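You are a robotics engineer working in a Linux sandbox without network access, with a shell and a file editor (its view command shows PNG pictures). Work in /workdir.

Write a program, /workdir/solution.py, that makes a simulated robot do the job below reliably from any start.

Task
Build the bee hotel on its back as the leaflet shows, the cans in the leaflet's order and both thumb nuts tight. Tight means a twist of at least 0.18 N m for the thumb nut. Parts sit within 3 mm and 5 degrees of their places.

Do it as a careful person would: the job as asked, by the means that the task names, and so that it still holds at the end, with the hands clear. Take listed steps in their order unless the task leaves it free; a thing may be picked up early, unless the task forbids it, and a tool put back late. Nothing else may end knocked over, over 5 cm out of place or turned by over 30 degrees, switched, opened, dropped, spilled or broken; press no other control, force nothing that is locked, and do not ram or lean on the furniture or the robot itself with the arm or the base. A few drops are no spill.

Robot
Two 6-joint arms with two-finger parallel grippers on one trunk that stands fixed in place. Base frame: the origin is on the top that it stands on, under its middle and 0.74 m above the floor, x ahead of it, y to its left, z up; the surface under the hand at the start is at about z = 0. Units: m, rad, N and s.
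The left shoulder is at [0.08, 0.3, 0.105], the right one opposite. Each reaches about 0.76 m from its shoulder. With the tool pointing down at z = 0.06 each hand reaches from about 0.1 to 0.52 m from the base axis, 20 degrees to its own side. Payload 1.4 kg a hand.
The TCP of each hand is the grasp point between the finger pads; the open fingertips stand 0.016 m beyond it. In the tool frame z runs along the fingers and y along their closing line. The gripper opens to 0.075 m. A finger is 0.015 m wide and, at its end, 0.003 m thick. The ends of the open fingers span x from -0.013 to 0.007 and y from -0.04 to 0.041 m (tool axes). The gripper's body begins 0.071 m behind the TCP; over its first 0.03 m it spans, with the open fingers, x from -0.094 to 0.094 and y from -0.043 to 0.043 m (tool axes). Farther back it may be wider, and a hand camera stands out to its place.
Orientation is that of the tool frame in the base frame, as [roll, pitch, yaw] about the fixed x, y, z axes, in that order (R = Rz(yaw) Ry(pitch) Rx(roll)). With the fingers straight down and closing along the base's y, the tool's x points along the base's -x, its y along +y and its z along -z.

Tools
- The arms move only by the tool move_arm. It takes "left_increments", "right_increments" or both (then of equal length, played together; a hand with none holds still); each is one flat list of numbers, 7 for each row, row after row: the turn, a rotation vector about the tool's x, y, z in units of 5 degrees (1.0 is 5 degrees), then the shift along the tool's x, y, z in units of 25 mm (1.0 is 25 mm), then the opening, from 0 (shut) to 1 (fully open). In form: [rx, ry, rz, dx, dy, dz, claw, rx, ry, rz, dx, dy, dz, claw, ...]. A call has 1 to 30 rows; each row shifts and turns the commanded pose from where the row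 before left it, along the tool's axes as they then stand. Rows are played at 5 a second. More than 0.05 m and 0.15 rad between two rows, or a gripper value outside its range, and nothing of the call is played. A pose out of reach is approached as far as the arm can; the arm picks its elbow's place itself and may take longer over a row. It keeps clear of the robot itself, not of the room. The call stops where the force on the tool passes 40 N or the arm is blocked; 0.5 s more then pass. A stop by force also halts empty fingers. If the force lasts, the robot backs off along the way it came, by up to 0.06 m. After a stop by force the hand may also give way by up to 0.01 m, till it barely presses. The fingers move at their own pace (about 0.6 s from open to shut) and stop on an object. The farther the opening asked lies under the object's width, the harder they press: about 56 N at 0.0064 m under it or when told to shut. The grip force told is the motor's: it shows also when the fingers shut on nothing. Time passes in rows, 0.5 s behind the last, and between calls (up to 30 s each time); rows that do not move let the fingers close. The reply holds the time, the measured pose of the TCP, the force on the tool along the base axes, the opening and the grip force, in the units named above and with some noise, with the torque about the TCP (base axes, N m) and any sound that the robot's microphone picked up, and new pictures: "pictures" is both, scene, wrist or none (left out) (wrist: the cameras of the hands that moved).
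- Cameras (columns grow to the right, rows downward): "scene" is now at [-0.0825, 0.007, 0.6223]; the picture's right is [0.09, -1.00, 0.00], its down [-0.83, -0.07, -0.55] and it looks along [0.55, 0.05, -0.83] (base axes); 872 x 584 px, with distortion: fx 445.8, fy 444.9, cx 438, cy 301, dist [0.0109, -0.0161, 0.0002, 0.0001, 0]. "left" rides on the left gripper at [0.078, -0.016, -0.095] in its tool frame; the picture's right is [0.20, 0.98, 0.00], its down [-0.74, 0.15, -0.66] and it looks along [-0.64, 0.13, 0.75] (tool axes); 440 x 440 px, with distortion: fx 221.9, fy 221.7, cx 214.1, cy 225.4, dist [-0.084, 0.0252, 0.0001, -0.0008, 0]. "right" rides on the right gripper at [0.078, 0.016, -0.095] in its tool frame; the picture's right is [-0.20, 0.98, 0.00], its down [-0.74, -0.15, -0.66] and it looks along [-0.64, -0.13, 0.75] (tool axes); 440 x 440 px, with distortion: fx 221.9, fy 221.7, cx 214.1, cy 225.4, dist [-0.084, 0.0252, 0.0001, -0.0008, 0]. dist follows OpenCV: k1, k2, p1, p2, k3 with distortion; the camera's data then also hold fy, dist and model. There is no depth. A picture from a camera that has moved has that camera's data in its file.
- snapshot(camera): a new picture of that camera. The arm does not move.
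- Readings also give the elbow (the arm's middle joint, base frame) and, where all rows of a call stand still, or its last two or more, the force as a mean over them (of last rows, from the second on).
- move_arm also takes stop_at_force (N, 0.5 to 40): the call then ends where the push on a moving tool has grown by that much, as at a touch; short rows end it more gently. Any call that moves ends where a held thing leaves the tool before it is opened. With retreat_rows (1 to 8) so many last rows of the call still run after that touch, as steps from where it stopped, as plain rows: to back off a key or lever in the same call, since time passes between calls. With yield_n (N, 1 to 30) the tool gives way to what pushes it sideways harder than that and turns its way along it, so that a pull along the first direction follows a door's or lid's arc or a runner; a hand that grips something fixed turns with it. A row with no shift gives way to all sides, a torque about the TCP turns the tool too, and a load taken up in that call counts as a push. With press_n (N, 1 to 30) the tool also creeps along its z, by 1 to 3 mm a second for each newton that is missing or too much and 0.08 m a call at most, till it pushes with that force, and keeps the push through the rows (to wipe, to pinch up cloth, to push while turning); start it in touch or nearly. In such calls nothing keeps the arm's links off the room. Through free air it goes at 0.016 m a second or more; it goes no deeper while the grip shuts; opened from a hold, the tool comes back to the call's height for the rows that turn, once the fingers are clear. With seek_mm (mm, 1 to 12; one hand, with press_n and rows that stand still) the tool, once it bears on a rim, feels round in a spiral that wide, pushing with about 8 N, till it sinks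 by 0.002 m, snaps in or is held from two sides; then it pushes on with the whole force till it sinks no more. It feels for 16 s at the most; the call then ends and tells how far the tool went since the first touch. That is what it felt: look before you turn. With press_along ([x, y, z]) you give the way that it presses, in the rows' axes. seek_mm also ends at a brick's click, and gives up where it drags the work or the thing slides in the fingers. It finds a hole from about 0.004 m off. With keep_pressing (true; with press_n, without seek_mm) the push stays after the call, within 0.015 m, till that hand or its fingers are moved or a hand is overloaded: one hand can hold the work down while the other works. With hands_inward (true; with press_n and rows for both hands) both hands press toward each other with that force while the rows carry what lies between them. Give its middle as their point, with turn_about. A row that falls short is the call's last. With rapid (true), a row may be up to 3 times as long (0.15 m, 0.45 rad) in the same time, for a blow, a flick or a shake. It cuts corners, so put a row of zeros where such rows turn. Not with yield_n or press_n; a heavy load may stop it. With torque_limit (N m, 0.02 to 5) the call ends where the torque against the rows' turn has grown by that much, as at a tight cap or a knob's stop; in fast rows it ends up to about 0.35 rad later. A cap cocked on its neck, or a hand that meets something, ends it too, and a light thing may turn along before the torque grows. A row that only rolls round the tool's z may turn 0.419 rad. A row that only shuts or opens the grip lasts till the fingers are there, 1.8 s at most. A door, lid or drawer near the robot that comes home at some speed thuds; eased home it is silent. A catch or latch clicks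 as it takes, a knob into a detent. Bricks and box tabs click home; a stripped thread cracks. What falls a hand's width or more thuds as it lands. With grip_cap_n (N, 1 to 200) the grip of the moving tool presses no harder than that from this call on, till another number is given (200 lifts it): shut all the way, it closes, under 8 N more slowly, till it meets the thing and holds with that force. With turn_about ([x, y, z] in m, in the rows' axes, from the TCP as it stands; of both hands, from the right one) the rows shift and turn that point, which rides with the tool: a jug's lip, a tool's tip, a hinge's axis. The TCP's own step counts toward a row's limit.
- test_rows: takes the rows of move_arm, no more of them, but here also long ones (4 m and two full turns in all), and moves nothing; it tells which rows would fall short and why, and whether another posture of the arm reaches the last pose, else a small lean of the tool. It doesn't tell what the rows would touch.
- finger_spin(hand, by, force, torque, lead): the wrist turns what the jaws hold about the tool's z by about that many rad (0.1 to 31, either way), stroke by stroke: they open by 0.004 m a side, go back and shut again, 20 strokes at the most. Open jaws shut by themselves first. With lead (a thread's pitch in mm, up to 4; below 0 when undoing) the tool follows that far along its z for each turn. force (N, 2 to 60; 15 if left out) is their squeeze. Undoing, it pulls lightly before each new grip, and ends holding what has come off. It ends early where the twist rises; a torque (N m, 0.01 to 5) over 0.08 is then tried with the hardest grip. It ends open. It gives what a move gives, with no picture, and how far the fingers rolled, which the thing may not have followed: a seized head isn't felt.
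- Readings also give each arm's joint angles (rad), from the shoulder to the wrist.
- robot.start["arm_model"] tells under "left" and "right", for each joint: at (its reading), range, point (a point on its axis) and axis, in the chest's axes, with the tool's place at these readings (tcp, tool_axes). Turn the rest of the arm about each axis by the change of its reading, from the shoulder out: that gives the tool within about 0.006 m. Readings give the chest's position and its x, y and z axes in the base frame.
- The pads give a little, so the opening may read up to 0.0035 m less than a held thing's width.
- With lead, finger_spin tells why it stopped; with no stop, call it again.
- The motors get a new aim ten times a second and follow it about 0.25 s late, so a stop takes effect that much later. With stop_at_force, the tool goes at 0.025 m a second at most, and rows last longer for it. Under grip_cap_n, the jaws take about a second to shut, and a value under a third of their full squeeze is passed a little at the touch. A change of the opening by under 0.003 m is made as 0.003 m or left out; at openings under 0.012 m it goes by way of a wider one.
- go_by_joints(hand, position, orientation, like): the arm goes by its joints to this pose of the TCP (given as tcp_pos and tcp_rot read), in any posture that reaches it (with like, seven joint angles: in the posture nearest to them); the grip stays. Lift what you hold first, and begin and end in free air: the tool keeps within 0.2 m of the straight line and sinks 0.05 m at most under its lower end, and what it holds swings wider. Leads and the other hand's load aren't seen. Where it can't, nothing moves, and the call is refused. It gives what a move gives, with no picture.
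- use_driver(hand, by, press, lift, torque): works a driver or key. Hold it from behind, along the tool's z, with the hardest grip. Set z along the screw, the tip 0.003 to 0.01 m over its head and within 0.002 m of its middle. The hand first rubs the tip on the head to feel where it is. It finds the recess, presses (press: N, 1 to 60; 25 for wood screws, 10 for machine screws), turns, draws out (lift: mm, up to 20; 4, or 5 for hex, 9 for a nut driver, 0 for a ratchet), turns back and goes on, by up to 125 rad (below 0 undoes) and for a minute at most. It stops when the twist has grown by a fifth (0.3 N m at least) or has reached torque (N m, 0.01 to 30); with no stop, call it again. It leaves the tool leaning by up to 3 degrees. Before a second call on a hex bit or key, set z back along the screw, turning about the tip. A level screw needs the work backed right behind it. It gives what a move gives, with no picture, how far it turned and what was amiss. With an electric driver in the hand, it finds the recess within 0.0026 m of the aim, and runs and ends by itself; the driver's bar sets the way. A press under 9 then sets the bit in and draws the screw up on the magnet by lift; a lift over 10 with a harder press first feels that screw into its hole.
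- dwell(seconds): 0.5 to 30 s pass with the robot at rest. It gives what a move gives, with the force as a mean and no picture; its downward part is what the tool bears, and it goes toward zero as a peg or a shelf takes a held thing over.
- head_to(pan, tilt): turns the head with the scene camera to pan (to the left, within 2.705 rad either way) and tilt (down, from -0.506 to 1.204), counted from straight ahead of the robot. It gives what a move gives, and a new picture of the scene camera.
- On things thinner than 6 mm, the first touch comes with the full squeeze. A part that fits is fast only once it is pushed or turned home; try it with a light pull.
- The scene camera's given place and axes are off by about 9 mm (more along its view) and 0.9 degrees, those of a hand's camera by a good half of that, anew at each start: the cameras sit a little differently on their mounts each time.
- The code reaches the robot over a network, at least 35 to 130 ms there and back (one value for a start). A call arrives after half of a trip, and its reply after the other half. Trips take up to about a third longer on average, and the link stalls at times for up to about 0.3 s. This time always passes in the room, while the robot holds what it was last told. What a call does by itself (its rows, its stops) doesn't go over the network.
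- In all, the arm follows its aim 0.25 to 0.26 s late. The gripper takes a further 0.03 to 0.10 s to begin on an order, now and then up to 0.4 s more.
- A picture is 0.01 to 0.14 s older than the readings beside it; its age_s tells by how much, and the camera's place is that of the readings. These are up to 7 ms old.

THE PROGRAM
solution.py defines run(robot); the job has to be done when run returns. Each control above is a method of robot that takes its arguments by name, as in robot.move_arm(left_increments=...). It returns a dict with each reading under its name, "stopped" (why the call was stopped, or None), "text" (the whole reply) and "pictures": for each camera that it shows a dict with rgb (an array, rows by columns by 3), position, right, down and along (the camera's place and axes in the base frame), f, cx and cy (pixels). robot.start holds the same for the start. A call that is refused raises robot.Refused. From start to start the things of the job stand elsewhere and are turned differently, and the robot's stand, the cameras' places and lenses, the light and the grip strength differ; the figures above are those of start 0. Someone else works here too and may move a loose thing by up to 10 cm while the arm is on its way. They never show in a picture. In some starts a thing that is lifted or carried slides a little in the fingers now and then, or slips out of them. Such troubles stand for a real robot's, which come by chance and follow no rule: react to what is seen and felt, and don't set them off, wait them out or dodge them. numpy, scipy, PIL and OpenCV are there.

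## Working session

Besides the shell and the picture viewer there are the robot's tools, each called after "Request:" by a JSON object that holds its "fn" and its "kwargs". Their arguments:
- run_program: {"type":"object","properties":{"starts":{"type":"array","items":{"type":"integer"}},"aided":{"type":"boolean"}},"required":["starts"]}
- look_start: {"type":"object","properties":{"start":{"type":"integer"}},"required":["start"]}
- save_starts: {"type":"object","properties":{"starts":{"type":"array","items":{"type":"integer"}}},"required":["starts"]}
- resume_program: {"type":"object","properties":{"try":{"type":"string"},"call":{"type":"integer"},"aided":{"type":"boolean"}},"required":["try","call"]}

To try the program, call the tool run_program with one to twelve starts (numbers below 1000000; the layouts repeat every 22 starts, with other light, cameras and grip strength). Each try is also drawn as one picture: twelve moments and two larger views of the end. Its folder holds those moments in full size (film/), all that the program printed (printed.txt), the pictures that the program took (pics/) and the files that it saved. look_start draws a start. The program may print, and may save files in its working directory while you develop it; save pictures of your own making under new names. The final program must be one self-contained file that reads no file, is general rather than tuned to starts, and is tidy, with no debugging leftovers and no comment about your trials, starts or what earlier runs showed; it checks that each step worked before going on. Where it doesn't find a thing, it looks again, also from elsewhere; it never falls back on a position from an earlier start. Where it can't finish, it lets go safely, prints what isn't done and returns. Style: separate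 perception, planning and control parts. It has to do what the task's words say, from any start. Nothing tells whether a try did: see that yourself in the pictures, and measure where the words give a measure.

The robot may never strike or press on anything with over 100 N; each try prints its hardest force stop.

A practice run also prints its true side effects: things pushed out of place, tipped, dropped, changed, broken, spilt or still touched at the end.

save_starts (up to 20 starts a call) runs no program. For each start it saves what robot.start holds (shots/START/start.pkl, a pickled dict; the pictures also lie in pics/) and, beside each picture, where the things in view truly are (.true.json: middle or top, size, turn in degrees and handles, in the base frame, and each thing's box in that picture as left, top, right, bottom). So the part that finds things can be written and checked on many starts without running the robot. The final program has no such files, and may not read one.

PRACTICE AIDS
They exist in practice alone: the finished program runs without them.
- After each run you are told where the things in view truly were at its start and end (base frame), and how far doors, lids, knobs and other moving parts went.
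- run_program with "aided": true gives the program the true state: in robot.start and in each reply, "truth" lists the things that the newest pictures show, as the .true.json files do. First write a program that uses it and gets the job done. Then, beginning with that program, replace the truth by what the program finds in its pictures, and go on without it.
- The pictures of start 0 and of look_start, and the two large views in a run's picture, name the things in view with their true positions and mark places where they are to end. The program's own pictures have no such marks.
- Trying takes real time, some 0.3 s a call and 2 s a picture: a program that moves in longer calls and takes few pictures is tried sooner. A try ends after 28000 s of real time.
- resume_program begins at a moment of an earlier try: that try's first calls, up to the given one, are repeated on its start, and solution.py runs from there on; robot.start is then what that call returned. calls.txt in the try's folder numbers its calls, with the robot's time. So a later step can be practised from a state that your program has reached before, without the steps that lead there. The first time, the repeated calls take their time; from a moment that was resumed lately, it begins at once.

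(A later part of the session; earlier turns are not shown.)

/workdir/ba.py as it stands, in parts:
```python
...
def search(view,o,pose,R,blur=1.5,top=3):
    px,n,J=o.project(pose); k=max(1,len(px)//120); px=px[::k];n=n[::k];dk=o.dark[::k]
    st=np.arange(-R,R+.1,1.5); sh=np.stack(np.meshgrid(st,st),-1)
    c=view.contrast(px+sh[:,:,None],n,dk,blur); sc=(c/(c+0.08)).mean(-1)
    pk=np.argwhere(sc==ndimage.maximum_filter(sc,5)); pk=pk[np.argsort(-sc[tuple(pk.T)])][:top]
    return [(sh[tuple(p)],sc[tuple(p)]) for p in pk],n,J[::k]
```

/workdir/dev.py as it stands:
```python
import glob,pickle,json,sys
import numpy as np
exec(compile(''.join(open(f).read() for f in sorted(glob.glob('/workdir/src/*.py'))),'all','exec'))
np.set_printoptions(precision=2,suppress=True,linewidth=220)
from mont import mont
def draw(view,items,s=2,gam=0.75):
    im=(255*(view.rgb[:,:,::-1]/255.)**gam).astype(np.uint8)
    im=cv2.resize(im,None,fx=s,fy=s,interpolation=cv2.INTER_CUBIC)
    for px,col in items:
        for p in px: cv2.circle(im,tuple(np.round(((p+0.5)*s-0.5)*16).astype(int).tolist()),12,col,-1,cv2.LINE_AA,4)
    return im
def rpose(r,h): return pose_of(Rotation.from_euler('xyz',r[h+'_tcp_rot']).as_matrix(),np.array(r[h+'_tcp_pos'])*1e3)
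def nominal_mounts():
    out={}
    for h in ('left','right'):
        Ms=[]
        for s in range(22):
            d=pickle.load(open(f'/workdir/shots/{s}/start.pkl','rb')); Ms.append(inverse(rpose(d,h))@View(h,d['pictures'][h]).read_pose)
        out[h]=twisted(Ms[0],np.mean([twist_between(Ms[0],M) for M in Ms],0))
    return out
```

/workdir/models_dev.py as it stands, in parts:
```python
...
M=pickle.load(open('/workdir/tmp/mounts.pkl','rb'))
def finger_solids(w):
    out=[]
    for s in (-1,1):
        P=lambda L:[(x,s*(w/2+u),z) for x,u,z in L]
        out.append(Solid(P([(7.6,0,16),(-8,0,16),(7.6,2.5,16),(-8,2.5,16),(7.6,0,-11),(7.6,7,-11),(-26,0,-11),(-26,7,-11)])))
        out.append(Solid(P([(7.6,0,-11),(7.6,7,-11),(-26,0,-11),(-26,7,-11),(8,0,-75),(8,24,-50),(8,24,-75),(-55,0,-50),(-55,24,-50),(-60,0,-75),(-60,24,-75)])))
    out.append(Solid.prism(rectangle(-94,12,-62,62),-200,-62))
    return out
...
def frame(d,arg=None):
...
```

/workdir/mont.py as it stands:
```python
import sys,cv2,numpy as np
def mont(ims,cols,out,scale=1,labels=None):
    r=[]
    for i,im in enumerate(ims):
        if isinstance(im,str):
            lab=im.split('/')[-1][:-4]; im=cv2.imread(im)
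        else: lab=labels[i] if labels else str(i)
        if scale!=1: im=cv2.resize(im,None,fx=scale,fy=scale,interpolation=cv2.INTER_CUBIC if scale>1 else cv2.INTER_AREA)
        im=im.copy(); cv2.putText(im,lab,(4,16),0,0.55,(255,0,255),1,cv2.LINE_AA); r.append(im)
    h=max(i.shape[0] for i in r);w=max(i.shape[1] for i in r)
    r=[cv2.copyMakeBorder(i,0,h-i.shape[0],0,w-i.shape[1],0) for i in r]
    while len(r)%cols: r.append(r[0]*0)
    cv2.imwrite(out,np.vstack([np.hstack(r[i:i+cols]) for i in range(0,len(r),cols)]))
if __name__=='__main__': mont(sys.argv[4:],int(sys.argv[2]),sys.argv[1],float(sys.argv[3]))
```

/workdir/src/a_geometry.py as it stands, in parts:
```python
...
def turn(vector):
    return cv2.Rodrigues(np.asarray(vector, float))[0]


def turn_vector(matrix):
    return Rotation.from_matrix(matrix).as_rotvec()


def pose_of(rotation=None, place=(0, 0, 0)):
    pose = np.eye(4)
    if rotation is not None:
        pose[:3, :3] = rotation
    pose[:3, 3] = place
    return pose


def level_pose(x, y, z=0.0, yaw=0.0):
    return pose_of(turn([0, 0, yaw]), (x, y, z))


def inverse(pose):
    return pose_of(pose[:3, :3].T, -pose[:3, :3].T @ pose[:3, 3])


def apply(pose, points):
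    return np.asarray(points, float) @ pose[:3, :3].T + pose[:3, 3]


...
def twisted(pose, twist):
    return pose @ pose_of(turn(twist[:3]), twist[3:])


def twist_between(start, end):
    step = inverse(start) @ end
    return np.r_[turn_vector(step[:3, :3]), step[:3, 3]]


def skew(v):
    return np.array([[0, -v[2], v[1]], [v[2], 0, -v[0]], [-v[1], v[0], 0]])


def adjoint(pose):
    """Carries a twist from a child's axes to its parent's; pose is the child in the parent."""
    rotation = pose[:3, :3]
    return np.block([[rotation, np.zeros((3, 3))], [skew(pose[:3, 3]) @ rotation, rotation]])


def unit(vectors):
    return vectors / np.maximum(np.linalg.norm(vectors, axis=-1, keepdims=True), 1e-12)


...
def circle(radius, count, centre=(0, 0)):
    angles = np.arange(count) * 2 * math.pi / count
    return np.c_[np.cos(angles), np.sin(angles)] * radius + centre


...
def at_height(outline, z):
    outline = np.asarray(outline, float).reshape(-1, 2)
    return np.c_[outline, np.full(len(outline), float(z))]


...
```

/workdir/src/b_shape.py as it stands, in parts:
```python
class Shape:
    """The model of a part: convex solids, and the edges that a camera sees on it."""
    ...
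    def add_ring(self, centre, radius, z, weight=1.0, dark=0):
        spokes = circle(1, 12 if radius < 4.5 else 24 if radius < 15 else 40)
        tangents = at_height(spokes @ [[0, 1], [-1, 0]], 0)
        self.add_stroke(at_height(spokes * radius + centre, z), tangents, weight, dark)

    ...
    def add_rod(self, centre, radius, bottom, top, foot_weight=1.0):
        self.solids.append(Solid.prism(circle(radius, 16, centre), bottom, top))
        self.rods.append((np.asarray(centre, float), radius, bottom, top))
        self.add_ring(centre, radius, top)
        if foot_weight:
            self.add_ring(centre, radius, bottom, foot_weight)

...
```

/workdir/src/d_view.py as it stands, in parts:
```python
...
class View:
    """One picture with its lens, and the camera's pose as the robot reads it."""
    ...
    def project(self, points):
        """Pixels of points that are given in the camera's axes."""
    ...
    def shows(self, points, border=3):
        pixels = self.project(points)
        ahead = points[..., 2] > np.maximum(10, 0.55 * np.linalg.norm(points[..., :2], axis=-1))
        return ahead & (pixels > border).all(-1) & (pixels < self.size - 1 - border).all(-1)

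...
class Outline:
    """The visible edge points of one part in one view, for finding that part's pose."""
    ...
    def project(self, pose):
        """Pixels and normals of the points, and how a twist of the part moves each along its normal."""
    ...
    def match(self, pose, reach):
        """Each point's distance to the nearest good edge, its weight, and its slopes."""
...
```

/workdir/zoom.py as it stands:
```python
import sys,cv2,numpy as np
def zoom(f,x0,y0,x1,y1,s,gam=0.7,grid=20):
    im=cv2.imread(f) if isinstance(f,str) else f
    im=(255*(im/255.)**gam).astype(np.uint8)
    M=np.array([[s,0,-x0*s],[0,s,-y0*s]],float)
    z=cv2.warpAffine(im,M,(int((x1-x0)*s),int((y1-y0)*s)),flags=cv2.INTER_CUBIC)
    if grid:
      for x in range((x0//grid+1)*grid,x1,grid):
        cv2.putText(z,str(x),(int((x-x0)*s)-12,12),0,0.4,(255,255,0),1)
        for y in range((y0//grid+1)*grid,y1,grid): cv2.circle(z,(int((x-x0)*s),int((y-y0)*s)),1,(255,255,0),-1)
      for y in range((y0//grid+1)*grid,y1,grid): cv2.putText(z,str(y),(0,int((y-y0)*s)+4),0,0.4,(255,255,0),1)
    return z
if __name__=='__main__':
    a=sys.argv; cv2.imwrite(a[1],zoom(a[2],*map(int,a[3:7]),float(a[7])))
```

View /workdir/tmp/a.png

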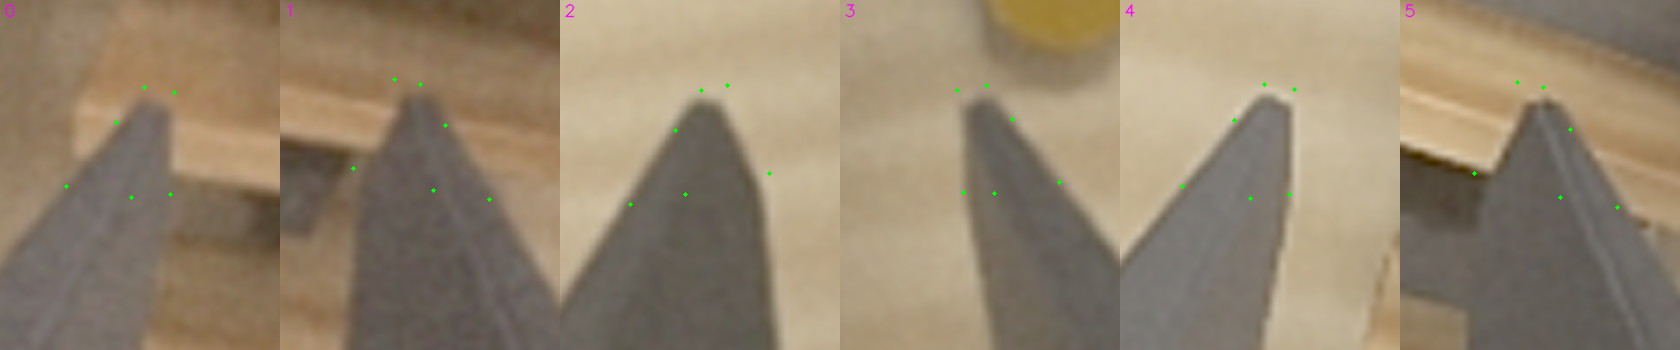

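```bash
cd /workdir; time python3 an6.py | tail -n 12 | grep score; python3 an7.py | grep -A1 mean; time python3 an9.py
```

```text
score 0.786 H=54.48(0.06) Xs=58.18(0.03) X1=126.01(0.04) Wi=84.80(0.01) Xi=-114.81(0.01) Xsi=51.74(0.03) Xai=111.53(0.04) s1=-54.79(0.01) s2=11.17(0.02) sw=4.34(0.01) Ws=89.76(0.01) Hb=41.15(0.06) Xh=33.87(0.02) Yh=53.90(0.01) rh=10.95(0.01) XH=45.76(0.02) rH=23.66(0.01) Xst=87.28(0.03) Yst=44.99(0.01) rs=3.05(0.01) Hs=75.27(0.06) Hf=9.47(0.14) Xb=16.54(0.03) Yb=70.26(0.02) Xc=74.03(0.03)
0 left 48 mean [-0.67 -2.79 -1.58  0.5  -2.4   2.8   1.61 -1.34  1.87 -2.22  2.66  3.99] 
         std [1.84 1.22 1.23 0.45 0.29 0.23 0.49 0.4  0.43 0.34 0.45 0.44]
--
0 right 41 mean [-4.22  2.27 -4.87  0.71  0.   -1.61  0.6  -0.86  2.34 -2.01  0.09  2.28] 
         std [1.97 1.27 1.83 0.32 0.36 0.31 0.26 0.31 0.69 0.42 0.27 0.29]
1 left 48 mean [-1.3   2.57 -1.4  -0.74  1.39  3.07 -0.79 -0.14  0.44  0.27 -0.9   2.59] 
         std [2.52 2.08 1.47 0.38 0.33 0.27 0.38 0.34 0.59 0.35 0.17 0.41]
1 right 45 mean [ 2.56 -2.81 -5.03 -2.45 -0.13  0.73  0.28  1.4  -0.84  0.98  1.76 -0.93] 
         std [1.09 1.27 1.58 0.25 0.4  0.21 0.26 0.19 0.47 0.37 0.2  0.24]
10 left 47 mean [ 0.64  2.46 -4.55  0.96  0.38  2.17 -0.11  0.51  0.3   0.15  0.84  1.95] 
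         std [1.79 1.44 1.25 0.39 0.32 0.15 0.27 0.19 0.33 0.25 0.26 0.21]
10 right 41 mean [ 5.16 -7.31 -5.81 -2.65  1.15  3.89 -1.08  2.1  -1.31  2.01 -0.02 -5.11] 
         std [2.32 2.74 2.03 0.83 0.62 0.19 0.47 0.49 1.21 0.76 0.3  0.49]
-2128.8202158784975 off0=0.641 back0=0.148 h1_0=0.005 h2_0=0.037 off1=0.246 back1=0.037 h1_1=0.016 comp1=0.060 sgn1=0.246 off2=0.026 back2=0.012 h1_2=0.081 h2_2=0.031 comp2=0.037 sgn2=0.026 off3=1.558 back3=0.010 h1_3=0.010 h2_3=0.014 comp3=0.260 sgn3=0.252 off4=1.164 back4=0.057 h1_4=0.052 h2_4=0.138 comp4=0.538 sgn4=0.056 off5=2.481 back5=0.038 h1_5=0.018 h2_5=0.016 toolR=0.095 toolT=0.905 baseR=0.879 baseZ=3.767 frame=4.424 len=0.285 scale=0.188 meas=0.930 slack0=0.039 slack1=0.023 slack3=0.027 slack4=0.025
off0 [[0.27, -0.25, -0.63, -0.06, -0.45, -0.76]]
back0 [[-0.13, -0.16, -0.15, -0.15, -0.14, -0.16]]
h2_0 [[-0.01, 0.01, 0.02, 0.03, 0.05, 0.01], [0.03, -0.02, 0.04, -0.01, -0.02, -0.02]]
off1 [[0.18, 0.33, 0.05, 0.09, 0.12, 0.01]]
back1 [[-0.04, -0.03, -0.03, -0.05, -0.03, -0.04]]
h1_1 [[-0.0, -0.0, 0.0, 0.0, -0.0, 0.0], [0.0, 0.0, 0.0, 0.0, -0.0, -0.0]]
comp1 [[0.07, 0.06, 0.05, 0.05, 0.06, 0.05]]
sgn1 [[0.18, 0.33, 0.05, 0.09, 0.12, 0.01]]
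off2 [[-0.0, -0.0, -0.01, 0.0, 0.0, 0.0]]
back2 [[-0.02, -0.01, -0.01, -0.01, -0.0, -0.01]]
h1_2 [[-0.05, -0.04, 0.0, -0.02, 0.04, -0.01], [-0.05, -0.04, -0.11, -0.06, -0.07, -0.05]]
h2_2 [[-0.01, -0.01, -0.01, -0.02, -0.02, -0.04], [0.02, 0.01, -0.02, 0.01, -0.02, 0.0]]
comp2 [[0.06, 0.02, -0.03, 0.01, 0.04, 0.0]]
sgn2 [[-0.0, -0.0, -0.01, 0.0, 0.0, 0.0]]
off3 [[-1.55, -1.06, 0.33, 1.49, 0.85, 2.78]]
h1_3 [[0.0, 0.0, 0.0, 0.0, -0.0, 0.0], [-0.0, -0.0, 0.0, -0.0, -0.0, 0.0]]
h2_3 [[0.0, -0.0, 0.0, 0.0, -0.0, 0.0], [-0.0, -0.0, -0.0, -0.0, 0.0, -0.0]]
comp3 [[0.24, 0.24, 0.28, 0.24, 0.24, 0.29]]
sgn3 [[0.11, 0.05, 0.28, 0.18, 0.08, 0.26]]
off4 [[1.63, -1.25, -1.46, 1.25, 0.0, -0.38]]
back4 [[-0.05, -0.07, -0.05, -0.05, -0.06, -0.06]]
h1_4 [[-0.0, -0.0, -0.0, 0.0, 0.0, -0.0], [0.01, 0.0, 0.0, 0.01, 0.0, 0.0]]
h2_4 [[0.2, 0.03, 0.04, 0.19, 0.04, 0.02], [0.12, 0.02, -0.0, -0.03, -0.05, -0.01]]
comp4 [[0.38, 0.66, 0.63, -0.02, 0.42, 0.36]]
sgn4 [[0.04, 0.02, 0.04, 0.05, 0.06, 0.07]]
off5 [[2.61, 1.98, 2.61, -0.38, 1.87, -3.98]]
back5 [[-0.04, -0.03, -0.04, -0.04, -0.03, -0.04]]
h1_5 [[-0.02, -0.01, -0.01, -0.02, -0.02, 0.0], [0.0, 0.01, 0.0, 0.01, 0.01, 0.0]]
h2_5 [[-0.03, 0.0, -0.0, -0.01, -0.01, -0.0], [0.01, 0.0, 0.0, 0.01, 0.02, 0.01]]
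toolR [[0.03, -0.04, 0.1, -0.03, 0.1, -0.02], [-0.08, -0.17, -0.07, -0.14, -0.06, -0.13], [-0.0, -0.0, -0.01, -0.0, -0.0, -0.01]]
toolT [[-0.78, -0.83, -2.69, -0.83, -0.56, -0.79], [-0.03, 0.54, 0.28, 0.33, 0.1, 0.42], [0.97, 0.47, -0.68, 0.65, 0.92, 0.29]]
baseR [[-0.03, -0.18, 0.21, 0.05, -0.06, -0.07], [-1.59, -1.56, -0.71, -1.01, -1.31, -0.99]]
baseZ [[-2.27, -2.25, -2.48, -4.45, -3.45, -5.99]]
frame [[0.22, 0.21, 0.25, 0.73, -0.08, 0.74], [-2.47, -0.73, 1.51, 6.31, 5.58, 11.3], [-0.68, -3.54, 3.87, 5.25, -1.63, 4.8]]
len [[-0.27, -0.11, -0.13, -0.21, -0.19, -0.26], [0.27, 0.0, 0.16, 0.14, 0.06, 0.16]]
scale [[-0.02, -0.07, -0.16, -0.15, -0.26, -0.2]]
real	1m32.630s
user	1m29.513s
sys	0m4.860s

real	0m5.043s
user	0m8.360s
sys	0m0.240s
```

```bash
cd /workdir; df -h . | tail -1; python3 - <<'E'
import pickle,numpy as np
d=pickle.load(open('shots/0/start.pkl','rb'))
print(d['arm_model']['left']); print(d['arm_model']['right']); print({k:v for k,v in d['pictures']['left'].items() if k!='rgb'}); print({k:v for k,v in d['pictures']['scene'].items() if k!='rgb'})
print([k for k in d])
for s in (1,8,14,18):
    d=pickle.load(open(f'shots/{s}/start.pkl','rb')); print(d['pictures']['scene']['position'],d['head pan, tilt'],d['chest position'],d['left_tcp_pos'])
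E
```

```text
/dev/vda        252G  2.1G   80G   3% /
{'at': [0.0082, 0.43389, 0.0, 1.29922, 1.41895, 1.56382, 0.00908], 'range': [[-2.58309, 3.01942], [-1.53589, 2.05949], [0.0, 0.0], [0.03491, 3.05433], [-1.53589, 1.53589], [0.03491, 3.10669], [-2.05949, 2.05949]], 'point': [[0.06, 0.3, -0.0409], [0.08, 0.2998, 0.0], [0.08, 0.2998, 0.0], [0.191, 0.2989, 0.2396], [0.4425, 0.2969, 0.2592], [0.4812, 0.2966, 0.1847], [0.4413, 0.2966, 0.1499]], 'axis': [[0.0, 0.0, -1.0], [0.0082, 1.0, 0.0], [0.0, 0.0, 0.0], [0.0082, 1.0, 0.0], [0.0082, 1.0, 0.0], [0.9999, -0.0082, -0.0107], [0.0107, 0.0068, 0.9999]], 'slides': [False, False, False, False, False, False, False], 'tcp': [0.3959, 0.2957, 0.0193], 'tool_axes': [[-0.9999, -0.0009, 0.0107], [-0.001, 1.0, -0.0068], [-0.0107, -0.0068, -0.9999]]}
{'at': [0.00855, 0.43703, 0.0, 1.28421, 1.43117, 1.56224, 0.00873], 'range': [[-2.58309, 3.01942], [-1.53589, 2.05949], [0.0, 0.0], [0.03491, 3.05433], [-1.53589, 1.53589], [0.03491, 3.10669], [-2.05949, 2.05949]], 'point': [[0.06, -0.3, -0.0409], [0.08, -0.2998, 0.0], [0.08, -0.2998, 0.0], [0.1917, -0.2989, 0.2392], [0.443, -0.2967, 0.2618], [0.4817, -0.2964, 0.1874], [0.4418, -0.2965, 0.1525]], 'axis': [[0.0, 0.0, 1.0], [-0.0085, 1.0, 0.0], [0.0, 0.0, 0.0], [-0.0085, 1.0, 0.0], [-0.0085, 1.0, 0.0], [-0.9999, -0.0085, 0.0108], [-0.0109, 0.0085, -0.9999]], 'slides': [False, False, False, False, False, False, False], 'tcp': [0.3963, -0.2953, 0.022], 'tool_axes': [[-0.9999, 0.0003, 0.0109], [0.0004, 1.0, 0.0085], [-0.0109, 0.0085, -0.9999]]}
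{'position': array([0.3192, 0.2807, 0.2205]), 'right': array([-0.2026,  0.9792, -0.0044]), 'down': array([0.7471, 0.1575, 0.6459]), 'along': array([ 0.6331,  0.1276, -0.7635]), 'f': 221.9, 'cx': 214.1, 'cy': 225.4, 'fy': 221.7, 'dist': array([-0.084 ,  0.0252,  0.0001, -0.0008,  0.    ]), 'model': 'radial', 'age_s': 0.11}
{'position': array([-0.0825,  0.007 ,  0.6223]), 'right': array([ 0.0893, -0.996 ,  0.    ]), 'down': array([-0.829 , -0.0743, -0.5544]), 'along': array([ 0.5521,  0.0495, -0.8323]), 'f': 445.8, 'cx': 438.0, 'cy': 301.0, 'fy': 444.9, 'dist': array([ 0.0109, -0.0161,  0.0002,  0.0001,  0.    ]), 'model': 'radial', 'age_s': 0.109}
['stopped', 'text', 'clock', 'left_tcp_pos', 'left_tcp_rot', 'left_contact_force', 'left_torque', 'left_gripper_width', 'left_gripper_force', 'left_joint angles', 'left_elbow', 'right_tcp_pos', 'right_tcp_rot', 'right_contact_force', 'right_torque', 'right_gripper_width', 'right_gripper_force', 'right_joint angles', 'right_elbow', 'chest position', 'chest axes', 'head pan, tilt', 'pictures', 'arm_model']
[-8.860e-02  1.000e-04  6.159e-01] [0.002, 1.07] [0.0001, -0.0001, 0.105] [0.3965, 0.2954, 0.1212]
[-0.0927  0.0488  0.6285] [0.628, 0.906] [0.0, -0.0001, 0.1051] [0.3964, 0.2958, 0.1212]
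[-0.0876  0.0372  0.6265] [0.475, 0.932] [0.0004, 0.0001, 0.1053] [0.3979, 0.2958, 0.117]
[-0.0961 -0.016   0.6113] [-0.246, 1.138] [-0.0001, -0.0001, 0.1052] [0.3958, 0.296, 0.1264]
```

```bash
cd /workdir; cat > src/c_linkage.py <<'E'


# ======================================================================================
# The arms' kinematics
# ======================================================================================

JOINTS = [0, 1, 3, 4, 5, 6]     # the readings hold a seventh joint that this arm lacks


class Linkage:
    """One arm as the motors read it: a turning base, three joints in a plane, wrist yaw and roll."""

    def __init__(self, start, hand):
        model, chest = start["arm_model"][hand], np.array(start["chest position"]) * 1000
        self.home = np.array(model["at"])[JOINTS]
        self.low, self.high = np.array(model["range"])[JOINTS].T
        self.pivots = np.array(model["point"])[JOINTS] * 1000 + chest
        self.axes = unit(np.array(model["axis"], float)[JOINTS])
        self.skews = np.array([skew(axis) for axis in self.axes])
        self.tool = pose_of(Rotation.from_matrix(np.array(model["tool_axes"]).T).as_matrix(),
                            np.array(model["tcp"]) * 1000 + chest)
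        self.base = self.pivots[0] * [1, 1, 0]
        wrist = self.pivots[5] + self.axes[5] * (self.axes[5] @ (self.pivots[4] - self.pivots[5]))
        self.wrist = apply(inverse(self.tool), wrist)
        outward = unit((wrist - self.base) * [1, 1, 0])
        shoulder, elbow, knuckle, wrist = ((point - self.base) @ (outward + 1j * UP)
                                           for point in (*self.pivots[1:4], wrist))
        self.shoulder, self.upper, self.fore = shoulder, abs(elbow - shoulder), abs(knuckle - elbow)
        self.knuckle = (knuckle - wrist) * np.exp(-1j * np.angle(1j * self.tool[:3, 2] @ (outward + 1j * UP)))
        self.signs = np.sign([self.axes[0] @ UP, -1, -1, -1, self.axes[4] @ outward, self.axes[5] @ self.tool[:3, 2]])
        self.home_bends = self.bends(self.tool)[0]

    def frames(self, joints):
        """How far each of the six links is displaced from its home pose; joints may be stacked."""
        angles = (np.asarray(joints, float) - self.home)[..., None, None]
        rotations = np.eye(3) + np.sin(angles) * self.skews + (1 - np.cos(angles)) * (self.skews @ self.skews)
        frames = np.zeros(rotations.shape[:-2] + (4, 4))
        frames[..., :3, :3], frames[..., 3, 3] = rotations, 1
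        frames[..., :3, 3] = self.pivots - (rotations @ self.pivots[..., None])[..., 0]
        for link in range(1, 6):
            frames[..., link, :, :] = frames[..., link - 1, :, :] @ frames[..., link, :, :]
        return frames

    def forward(self, joints):
        return self.frames(joints)[..., 5, :, :] @ self.tool

    def hinges(self, joints):
        """A point on each joint's axis, and that axis."""
        frames = self.frames(joints)
        return ((frames[..., :3, :3] @ self.pivots[..., None])[..., 0] + frames[..., :3, 3],
                (frames[..., :3, :3] @ self.axes[..., None])[..., 0])

    def jacobian(self, joints):
        """The tool's twist for a turn of each joint."""
        tool, (pivots, axes) = self.forward(joints), self.hinges(joints)
        return np.hstack([axes @ tool[:3, :3], np.cross(axes, tool[:3, 3] - pivots) @ tool[:3, :3]]).T

    def bends(self, tools):
        """The six angles that put the tool at each pose, and whether the arm is long enough."""
        wrist = tools[..., :3, :3] @ self.wrist + tools[..., :3, 3] - self.base
        heading = np.arctan2(wrist[..., 1], wrist[..., 0])
        outward = unit(wrist * [1, 1, 0])
        plane, fingers = outward + 1j * UP, tools[..., :3, 2]
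        pitch = np.angle(1j * (fingers * plane).sum(-1))
        yaw = np.arcsin(np.clip((fingers * np.cross(UP, outward)).sum(-1), -1, 1))
        ahead = np.cos(pitch)[..., None] * outward + np.sin(pitch)[..., None] * UP
        roll = np.arctan2((tools[..., :3, 1] * ahead).sum(-1), -(tools[..., :3, 0] * ahead).sum(-1))
        span = (wrist * plane).sum(-1) + self.knuckle * np.exp(1j * pitch) - self.shoulder
        cosine = (self.upper ** 2 + np.abs(span) ** 2 - self.fore ** 2) / (2 * self.upper * np.abs(span))
        upper = np.angle(span) + np.arccos(np.clip(cosine, -1, 1))
        fore = np.angle(span - self.upper * np.exp(1j * upper))
        return np.stack([heading, upper, fore - upper, pitch - fore, yaw, roll], -1), np.abs(cosine) < 1

    def solve(self, tools):
        """Joints for each pose of the tool, and by how much they stay within their ranges."""
        bends, long_enough = self.bends(tools)
        joints = self.home + self.signs * (bends - self.home_bends)
        return joints, np.where(long_enough, np.minimum(joints - self.low, self.high - joints).min(-1), -1.0)
E
cat > src/f_world.py <<'E'


# ======================================================================================
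# Perception: one Kalman filter holds where every thing, camera and hand truly is
# ======================================================================================

def spread(turns, shifts):
    """The covariance of a twist from its deviations, in degrees and mm."""
    return np.diag(np.r_[np.broadcast_to(turns, 3) * DEG, np.broadcast_to(shifts, 3)] ** 2)


class Belief:
    """The joint covariance of all estimates, each of which owns a slice of it."""

    def __init__(self):
        self.covariance = np.zeros((0, 0))
        self.owners = []

    def enrol(self, owner, covariance):
        span = slice(len(self.covariance), len(self.covariance) + len(covariance))
        self.covariance = np.pad(self.covariance, (0, len(covariance)))
        self.covariance[span, span] = covariance
        self.owners.append(owner)
        return span

    def reset(self, span, covariance):
        self.covariance[span], self.covariance[:, span] = 0, 0
        self.covariance[span, span] = covariance

    def loosen(self, span, covariance):
        self.covariance[span, span] += covariance

    def relative(self, origin, node):
        """The pose of node in origin's axes, and its twist for a change of each estimate."""
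        (start, start_slopes), (end, end_slopes) = origin.placed(), node.placed()
        pose = inverse(start) @ end
        return pose, end_slopes - adjoint(inverse(pose)) @ start_slopes

    def doubt(self, slopes):
        return slopes @ self.covariance @ slopes.T

    def fuse(self, slopes, prior, twist, information):
        """Takes in that a pose, believed with the covariance prior, was found changed by twist."""
        link = self.covariance @ slopes.T
        change = link @ np.linalg.solve(prior, twist)
        self.covariance -= link @ np.linalg.solve(np.eye(len(prior)) + information @ prior, information) @ link.T
        self.covariance = (self.covariance + self.covariance.T) / 2
        for owner in self.owners:
            owner.correct(change[owner.span])


class Node:
    """Something with an estimated pose in its parent's axes; no parent means the base frame."""

    def __init__(self, belief, parent, local, covariance):
        self.belief, self.parent, self.local = belief, parent, local
        self.span = belief.enrol(self, covariance)

    def correct(self, twist):
        self.local = twisted(self.local, twist)

    def pose(self):
        return self.parent.pose() @ self.local if self.parent else self.local

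    def placed(self):
        """The pose in the base frame, and its twist for a change of each estimate."""
        pose, slopes = self.local, np.zeros((6, len(self.belief.covariance)))
        if self.parent:
            above, slopes = self.parent.placed()
            pose, slopes = above @ pose, adjoint(inverse(pose)) @ slopes
        slopes[:, self.span] += np.eye(6)
        return pose, slopes

    def put(self, parent, local, covariance):
        """Starts the estimate afresh."""
        self.parent, self.local = parent, local
        self.belief.reset(self.span, covariance)

    def attach(self, parent):
        """Keeps the estimate, but lets it ride with another parent."""
        self.local, slopes = self.belief.relative(parent, self) if parent else self.placed()
        self.parent, covariance = parent, self.belief.covariance
        covariance[self.span] = slopes @ covariance
        covariance[:, self.span] = covariance @ slopes.T


class Tool:
    """Where a hand truly is: its reading, plus the joints' offsets, sag and backlash."""

    SAG = np.array([0, 0.055, 0.03, 0.26, 0.45, 0]) * DEG          # per N m
    PLAY = np.array([0, 0, 0, 0.16, 0.05, 0]) * DEG                # towards the load
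    BACKLASH = np.array([0.15, 0.04, 0.01, 0, 0.055, 0.04]) * DEG  # against the last motion
    SLACK = np.array([0.04, 0.025, 0.02, 0.03, 0.03, 0.03]) * DEG  # new with each move

    def __init__(self, belief, linkage, root):
        self.belief, self.linkage, self.root = belief, linkage, root
        self.values = np.r_[np.zeros(6), self.SAG, self.PLAY, np.zeros(6)]
        deviations = np.r_[np.array([0.8, 0.8, 0.8, 1.7, 1.5, 2.5]) * DEG, self.SAG * 0.4, self.PLAY * 0.6, self.SLACK]
        self.span = belief.enrol(self, np.diag(deviations ** 2))
        self.joints, self.read_pose, self.lag, self.load = linkage.home, linkage.tool, np.zeros(6), 0.0
        self.known = None

    def correct(self, change):
        self.values, self.known = self.values + change, None

    def follow(self, joints, read_pose):
        """Takes in a new reading."""
        step = joints - self.joints
        if np.abs(step).max() > 0.0015:
            self.values[-6:] = 0
            self.belief.reset(slice(self.span.stop - 6, self.span.stop), np.diag(self.SLACK ** 2))
        self.lag = np.clip(self.lag - step, -self.BACKLASH, self.BACKLASH)
        self.joints, self.read_pose, self.known = joints, read_pose, None

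    def torques(self, joints):
        """What the weights of the links and of the load do to each joint, in N m."""
        tool, (pivots, axes) = self.linkage.forward(joints), self.linkage.hinges(joints)
        centres = np.array([(pivots[1] + pivots[2]) / 2, (pivots[2] + pivots[3]) / 2, pivots[4], pivots[5],
                            apply(tool, (-30, 0, -90)), apply(tool, (0, 0, 25))])
        masses = np.array([1.3, 1.0, 0.45, 0.4, 0.7, self.load]) * np.triu(np.ones((6, 6)), -1)
        arms = masses @ centres - masses.sum(1)[:, None] * pivots
        return (np.cross(arms, -0.00981 * UP) * axes).sum(1)

    def features(self, joints):
        torques = self.torques(joints)
        return np.hstack([np.eye(6), np.diag(torques), np.diag(np.tanh(torques / 0.05)), np.eye(6)])

    def error(self, joints):
        """What the joints truly stand beyond these readings."""
        return self.features(joints) @ self.values + self.lag

    def reading_for(self, pose):
        """The joint readings at which the tool truly has this pose, and their room to the limits."""
        true = self.linkage.solve(inverse(self.root.pose()) @ pose)[0]
        joints = true - self.error(true)
        return joints, np.minimum(joints - self.linkage.low, self.linkage.high - joints).min()

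    def state(self):
        if self.known is None:
            features = self.features(self.joints)
            true = self.joints + features @ self.values + self.lag
            rounding = inverse(self.linkage.forward(self.joints)) @ self.read_pose
            self.known = self.linkage.forward(true) @ rounding, self.linkage.jacobian(true) @ features
        return self.known

    def pose(self):
        return self.root.pose() @ self.state()[0]

    def placed(self):
        (local, own), (above, slopes) = self.state(), self.root.placed()
        slopes = adjoint(inverse(local)) @ slopes
        slopes[:, self.span] += own
        return above @ local, slopes
E
cat > t1.py <<'E'
from dev import *
d=pickle.load(open('shots/3/start.pkl','rb')); rng=np.random.default_rng(0)
for h in ('left','right'):
    L=Linkage(d,h); q=L.home+rng.uniform(-1,1,(2000,6))*[1.5,.6,.6,.6,.6,1.9]; T=L.forward(q); q2,m=L.solve(T); ok=np.abs(q2-q).max(1)<.1
    print(L.wrist,L.shoulder,L.upper,L.fore,L.knuckle,L.signs,ok.mean(),np.percentile(np.abs(q2-q),90,axis=0)/DEG,np.percentile(np.abs(L.forward(q2)-T)[:,:3,3],90,axis=0))
E
python3 t1.py
```

```text
[ -43.95   -0.02 -166.22] (20.000991444879762+105j) 264.07839742247086 252.22602934717182 (0.05849360093536582+74.00636378222411j) [-1. -1. -1. -1.  1. -1.] 1.0 [0.   0.   0.01 0.01 0.   0.  ] [0.02 0.02 0.03]
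[ -44.02    0.04 -166.32] (20.000965565419214+105j) 264.0326859168471 252.27829405882076 (-0.009624725604828521+73.93346399282518j) [ 1. -1. -1. -1. -1.  1.] 1.0 [0.   0.   0.01 0.   0.01 0.  ] [0.02 0.02 0.02]
```

```bash
cd /workdir; cat > an12.py <<'E'
from models_dev import *
import sys
FD2,_=pickle.load(open('tmp/frameviews.pkl','rb')); _,MT=pickle.load(open('tmp/fingers.pkl','rb')); FS=finger_solids(75)
def refine(view,shape,pose,prior,blockers,start=None,reaches=(4,3,2,1.5,1)):
    cur=pose if start is None else start; Pi=np.linalg.inv(prior); o=Outline(view,shape,cur,blockers)
    if len(o.points)<15: return None
    for reach in reaches:
        r,tr,J=o.match(cur,reach); e=twist_between(cur,pose); d=np.zeros(6)
        for it in range(3):
            w=4*tr*o.weights/(1+((r-J@d)/(0.4*reach))**2)**2; A=J.T@(w[:,None]*J); d=np.linalg.solve(A+Pi,J.T@(w*r)+Pi@e)
        cur=twisted(cur,d)
    return cur,A,float((tr*np.exp(-0.5*((r-J@d)/0.6)**2)).mean()),len(r)
def rod(r,z0,z1,ri=0):
    s=Shape(); s.add_rod((0,0),r,z0,z1,0.5 if z0==0 else 0)
    if ri: s.add_ring((0,0),ri,z1)
    return s
if __name__=='__main__':
  out={}
  for s in (0,1,10):
    L=pickle.load(open(f'runs/005_start{s}/log.pkl','rb')); B=Belief()
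    root=Node(B,None,np.eye(4),spread([1,1,0.001],[.01,.01,3]))
    tools={h:Tool(B,Linkage(L[0],h),root) for h in M}; cams={h:Node(B,tools[h],MT[s,h],spread(.2,.5)) for h in M}
    things=[]
    for t in L[0]['truth']:
        c=np.array(t['centre'])*1e3
        if 'frame' in t['name']: things.append(('frame',frame(FD2),Node(B,None,level_pose(c[0],c[1],0,(t['yaw']+90)*DEG),spread([1,1,.3],[.3,.3,2]))))
        if t['name']=='nesting can': things.append(('can',rod(26.5,0,72),Node(B,None,level_pose(*c[:2]),spread(.01,[.3,.3,.1]))))
        if 'bamboo' in t['name']: things.append(('cane',rod(8,35,78),Node(B,None,level_pose(*c[:2]),spread(.5,[.5,.5,.1]))))
        if 'log' in t['name']: things.append(('log',rod(23,0,54),Node(B,None,level_pose(*c[:2]),spread(.01,[.3,.3,.1]))))
    for ps in range(2):
      rec=[]
      for r in L[21:]:
        h=r['hand']; v=View(h,r['pictures'][h]); T=v.read_pose@inverse(M[h]); tl=tools[h]
        q=tl.linkage.solve(T)[0]; tl.follow(q,T); tl.lag=-np.sign(r['qc']-r['qprev'])*tl.BACKLASH; res=[]
        for n,sh,node in things:
            if n!='frame' and ps==0: continue
            pose,H=B.relative(cams[h],node); S=B.doubt(H)+spread(.03,.1); bl=[(x,inverse(cams[h].local),2.5) for x in FS]
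            o=Outline(v,sh,pose,bl)
            if len(o.points)<(150 if n=='frame' else 30) or pose[2,3]>350: continue
            sg=np.sqrt(np.diag(S)[3:].max()); best=None
            starts=[pose]
            if sg>2 and n=='frame':
                for roll in (-.06,0,.06):
                    p0=pose_of(turn([0,0,roll]))@pose; cands,nn,J=search(v,o,p0,24,top=2)
                    starts+=[twisted(p0,np.linalg.solve(J.T@J+np.linalg.inv(S),J.T@(nn@shf))) for shf,sc in cands]
            fits=[f for f in (refine(v,sh,pose,S,bl,p) for p in starts) if f]
            if not fits: continue
            cur,A,sc,cnt=max(fits,key=lambda f:f[2])
            if sc>0.65: B.fuse(H,S,twist_between(pose,cur),A); res.append(n)
        rec.append((v.rgb,r['pictures'][h],h,cams[h].pose(),cams[h].local,B.doubt(cams[h].placed()[1]),res))
      print(s,ps,'root',twist_between(np.eye(4),root.local)/[DEG,DEG,DEG,1,1,1],'frame',turn_vector(things[0][2].local[:3,:3])/DEG,things[0][2].local[:3,3],L[0]['truth'][0]['centre'],{k:sum(x[-1].count(k) for x in rec) for k in ('frame','can','cane','log')})
    for h in M: print(h,tools[h].values[:18].reshape(3,6)/DEG,twist_between(MT[s,h],cams[h].local)/[DEG,DEG,DEG,1,1,1])
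    out[s]=([x[1:] for x in rec],L[0]['truth'],things[0][2].local); del L
  pickle.dump(out,open('tmp/posed.pkl','wb'))
E
time python3 an12.py
```

```text
0 0 root [ 0.14 -0.67  0.   -0.02 -0.01  0.68] frame [0.2  0.9  2.61] [333.17  76.65   1.24] [0.332, 0.076, 0.039] {'frame': 93, 'can': 0, 'cane': 0, 'log': 0}
0 1 root [ 0.44 -0.54  0.   -0.04 -0.    0.57] frame [0.5  1.02 2.6 ] [333.29  76.59   0.76] [0.332, 0.076, 0.039] {'frame': 92, 'can': 3, 'cane': 6, 'log': 2}
left [[ 0.43  0.34  0.03 -1.49  1.54  2.56]
 [ 0.    0.07  0.04  0.19  0.58  0.  ]
 [ 0.    0.    0.    0.13  0.04  0.  ]] [-0.07 -0.04 -0.06 -0.02  0.7   0.27]
right [[-0.46  0.23  0.21 -1.07 -1.19  2.07]
 [ 0.    0.08  0.03  0.19  0.71  0.  ]
 [ 0.    0.    0.    0.17  0.05  0.  ]] [-0.17  0.12 -0.03  0.4   0.13  0.57]
1 0 root [ 0.2  -0.08  0.    0.01  0.   -1.24] frame [ 0.26  0.73 -0.55] [380.27  -0.36  -1.87] [0.384, 0.003, 0.039] {'frame': 94, 'can': 0, 'cane': 0, 'log': 0}
1 1 root [ 0.31 -0.07  0.    0.01  0.01 -1.47] frame [ 0.35  0.78 -0.65] [379.56  -1.25  -2.17] [0.384, 0.003, 0.039] {'frame': 94, 'can': 0, 'cane': 0, 'log': 0}
left [[-0.25  0.08 -0.17  0.51 -1.37  2.51]
 [ 0.    0.06  0.02  0.27  0.69  0.  ]
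 [ 0.    0.    0.    0.18  0.05  0.  ]] [-0.05 -0.07 -0.11 -0.13  2.62  1.06]
right [[-0.1   0.72 -0.45  1.32  1.3  -0.44]
 [ 0.    0.01  0.04  0.29  0.33  0.  ]
 [ 0.    0.    0.    0.18  0.01  0.  ]] [-0.13  0.1  -0.03  0.28 -0.37  1.08]
10 0 root [ 1.11  0.62 -0.    0.02 -0.02 -0.29] frame [1.09 1.75 0.25] [318.27  -1.68  -5.58] [0.327, 0.001, 0.039] {'frame': 88, 'can': 0, 'cane': 0, 'log': 0}
10 1 root [ 1.16  0.46 -0.    0.    0.01 -1.8 ] frame [1.11 1.63 0.19] [317.36  -2.19  -6.31] [0.327, 0.001, 0.039] {'frame': 91, 'can': 0, 'cane': 0, 'log': 0}
left [[ 0.51  0.45 -0.01  0.59  0.04  1.84]
 [ 0.    0.04  0.04  0.29  0.33  0.  ]
 [ 0.    0.    0.    0.17  0.07  0.  ]] [-0.05 -0.06 -0.1   0.02 -0.18  1.07]
right [[-0.77  1.24 -0.45  2.57 -0.38 -3.83]
 [ 0.   -0.01  0.04  0.37  0.45  0.  ]
 [ 0.    0.    0.    0.05  0.04  0.  ]] [-0.1   0.11 -0.05  0.27 -0.57  1.39]
real	0m25.034s
user	0m23.768s
sys	0m1.409s
```

```bash
cd /workdir; cat > ortho.py <<'E'
from dev import *
def ortho(v,C,F,z,x0,x1,y0,y1,s):
    "picture: up = +X, left = +Y of pose F"
    X,Y=np.meshgrid(np.arange(x1,x0,-1/s),np.arange(y1,y0,-1/s),indexing='ij'); P=apply(inverse(C)@F,np.stack([X,Y,X*0+z],-1))
    px=v.project(P).astype(np.float32); im=cv2.remap(v.rgb,px,None,cv2.INTER_CUBIC)*v.shows(P)[...,None]
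    im=(255*(im[:,:,::-1]/255.)**.75).astype(np.uint8).copy()
    for x in np.arange(np.ceil(x0/10)*10,x1,10):
        for y in np.arange(np.ceil(y0/10)*10,y1,10): cv2.circle(im,(int((y1-y)*s),int((x1-x)*s)),2 if x%50==0 and y%50==0 else 1,(255,255,0) if x or y else (0,0,255),-1)
    return im
def best(rec,p,n,rad=60):
    out=[]
    for pic,h,C,Mt,cov,res in rec:
        v=View(h,pic); P=apply(inverse(C),np.array(p)+at_height(circle(rad,8),0)); px=v.project(P)
        if v.shows(P).all() and px[:,1].max()<215: out.append((np.linalg.norm(C[:3,3]-p)**2/(C[2,3]-p[2]),v,C))
    return [o[1:] for o in sorted(out,key=lambda o:o[0])[:n]]
E
cat > an13.py <<'E'
from ortho import *
O=pickle.load(open('tmp/posed.pkl','rb')); rec,T,F=O[0]
ims=[ortho(v,C,level_pose(310,295),62,-45,45,-100,100,3.5) for v,C in best(rec,(310,295,62),3)]
ims+=[ortho(v,C,level_pose(415,340),53,-55,55,-100,100,3.5) for v,C in best(rec,(415,340,53),3)]
ims+=[ortho(v,C,level_pose(213,-156),25,-55,55,-100,100,3.5) for v,C in best(rec,(213,-156,25),3,50)]
mont(ims,3,'tmp/a.png',0.85)
ims=[ortho(v,C,level_pose(370,-200),8,-70,70,-130,130,3) for v,C in best(rec,(370,-200,8),4,70)]
mont(ims,2,'tmp/b.png')
E
python3 an13.py
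```

```text
(no output)
```

View /workdir/tmp/a.png

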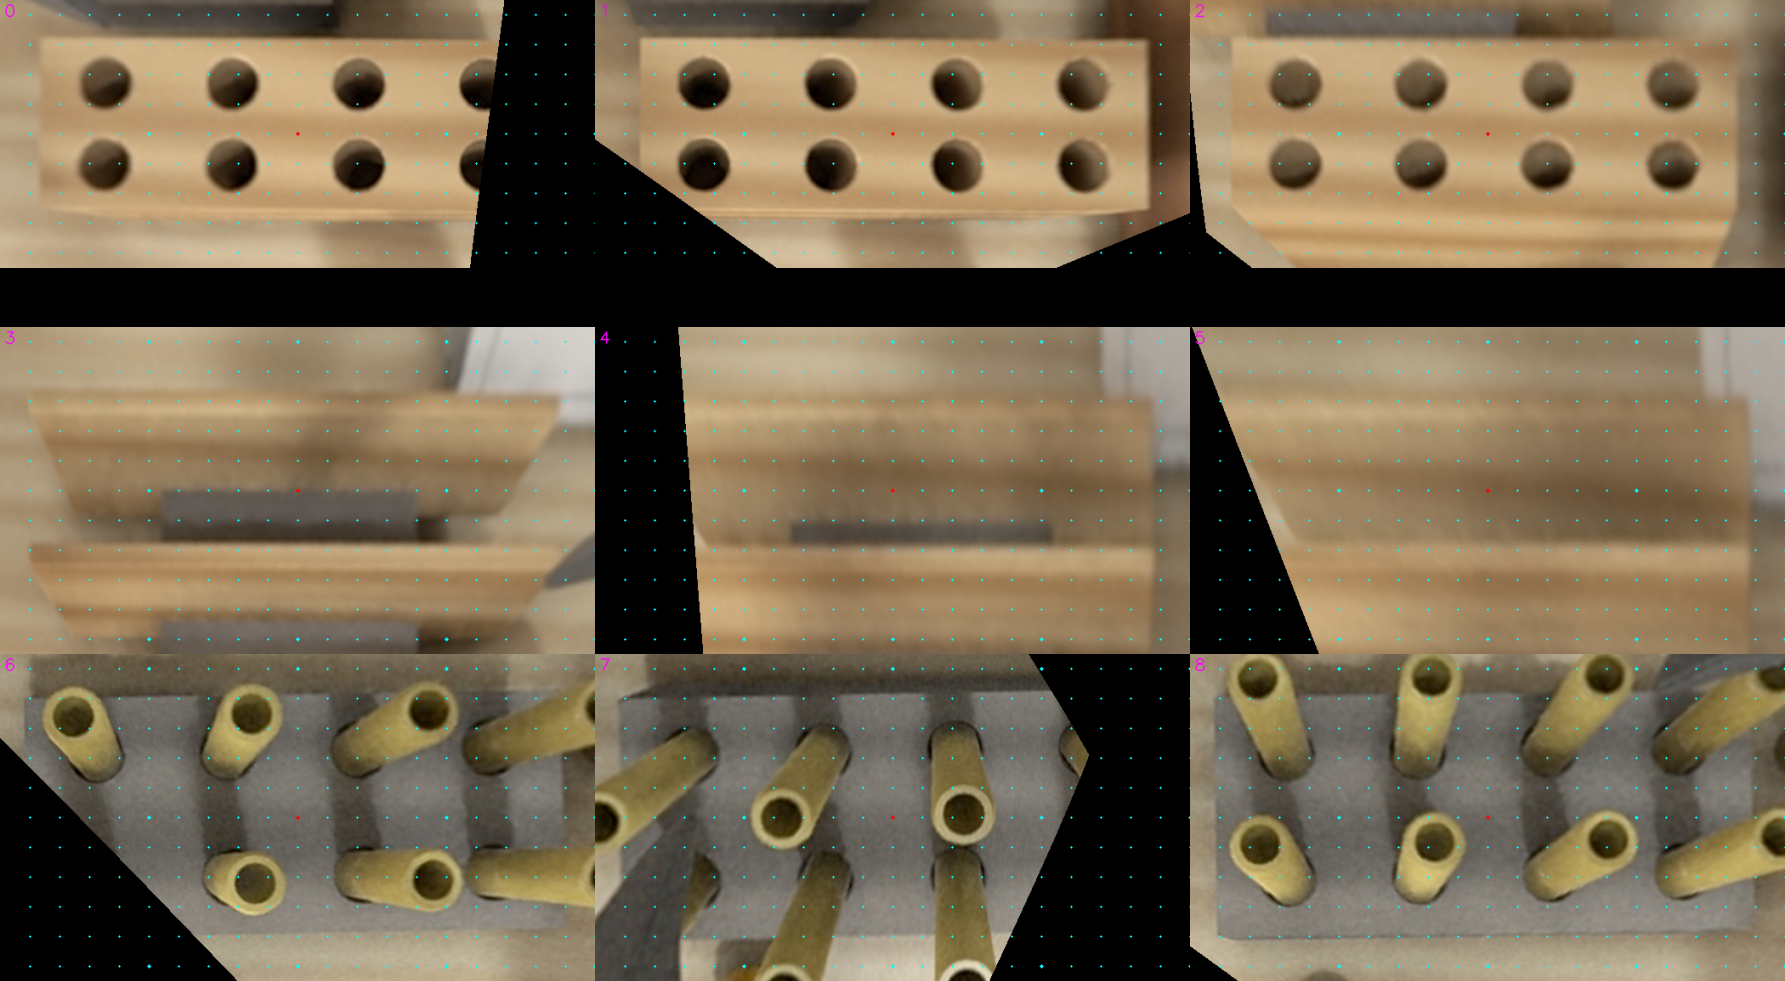

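View /workdir/tmp/b.png

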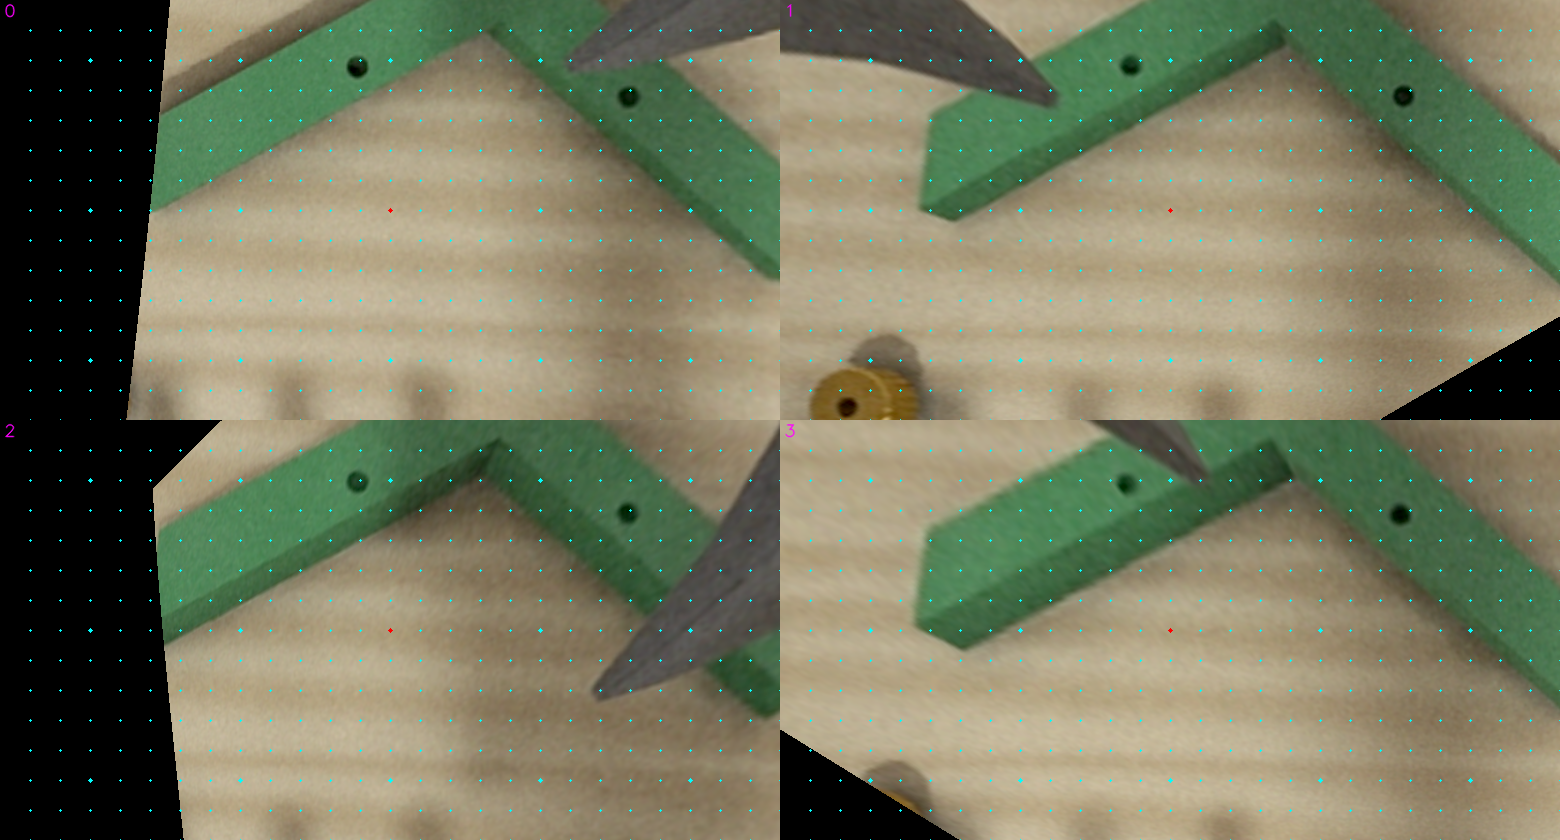

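```bash
cd /workdir; cat > an14.py <<'E'
from zoom import zoom
from mont import mont
P='runs/005_start0/pics/'
ims=[zoom(P+'092_left.png',180,0,420,200,2.6,.7,0),zoom(P+'101_left.png',90,40,330,240,2.6,.7,0),zoom(P+'084_left.png',190,90,430,290,2.6,.7,0),
 zoom(P+'177_right.png',340,0,440,83,6.2,.7,0),zoom(P+'180_right.png',80,50,280,217,3.1,.7,0),zoom(P+'093_left.png',100,0,250,125,4.1,.7,0)]
mont(ims,3,'tmp/a.png')
E
python3 an14.py
```

```text
(no output)
```

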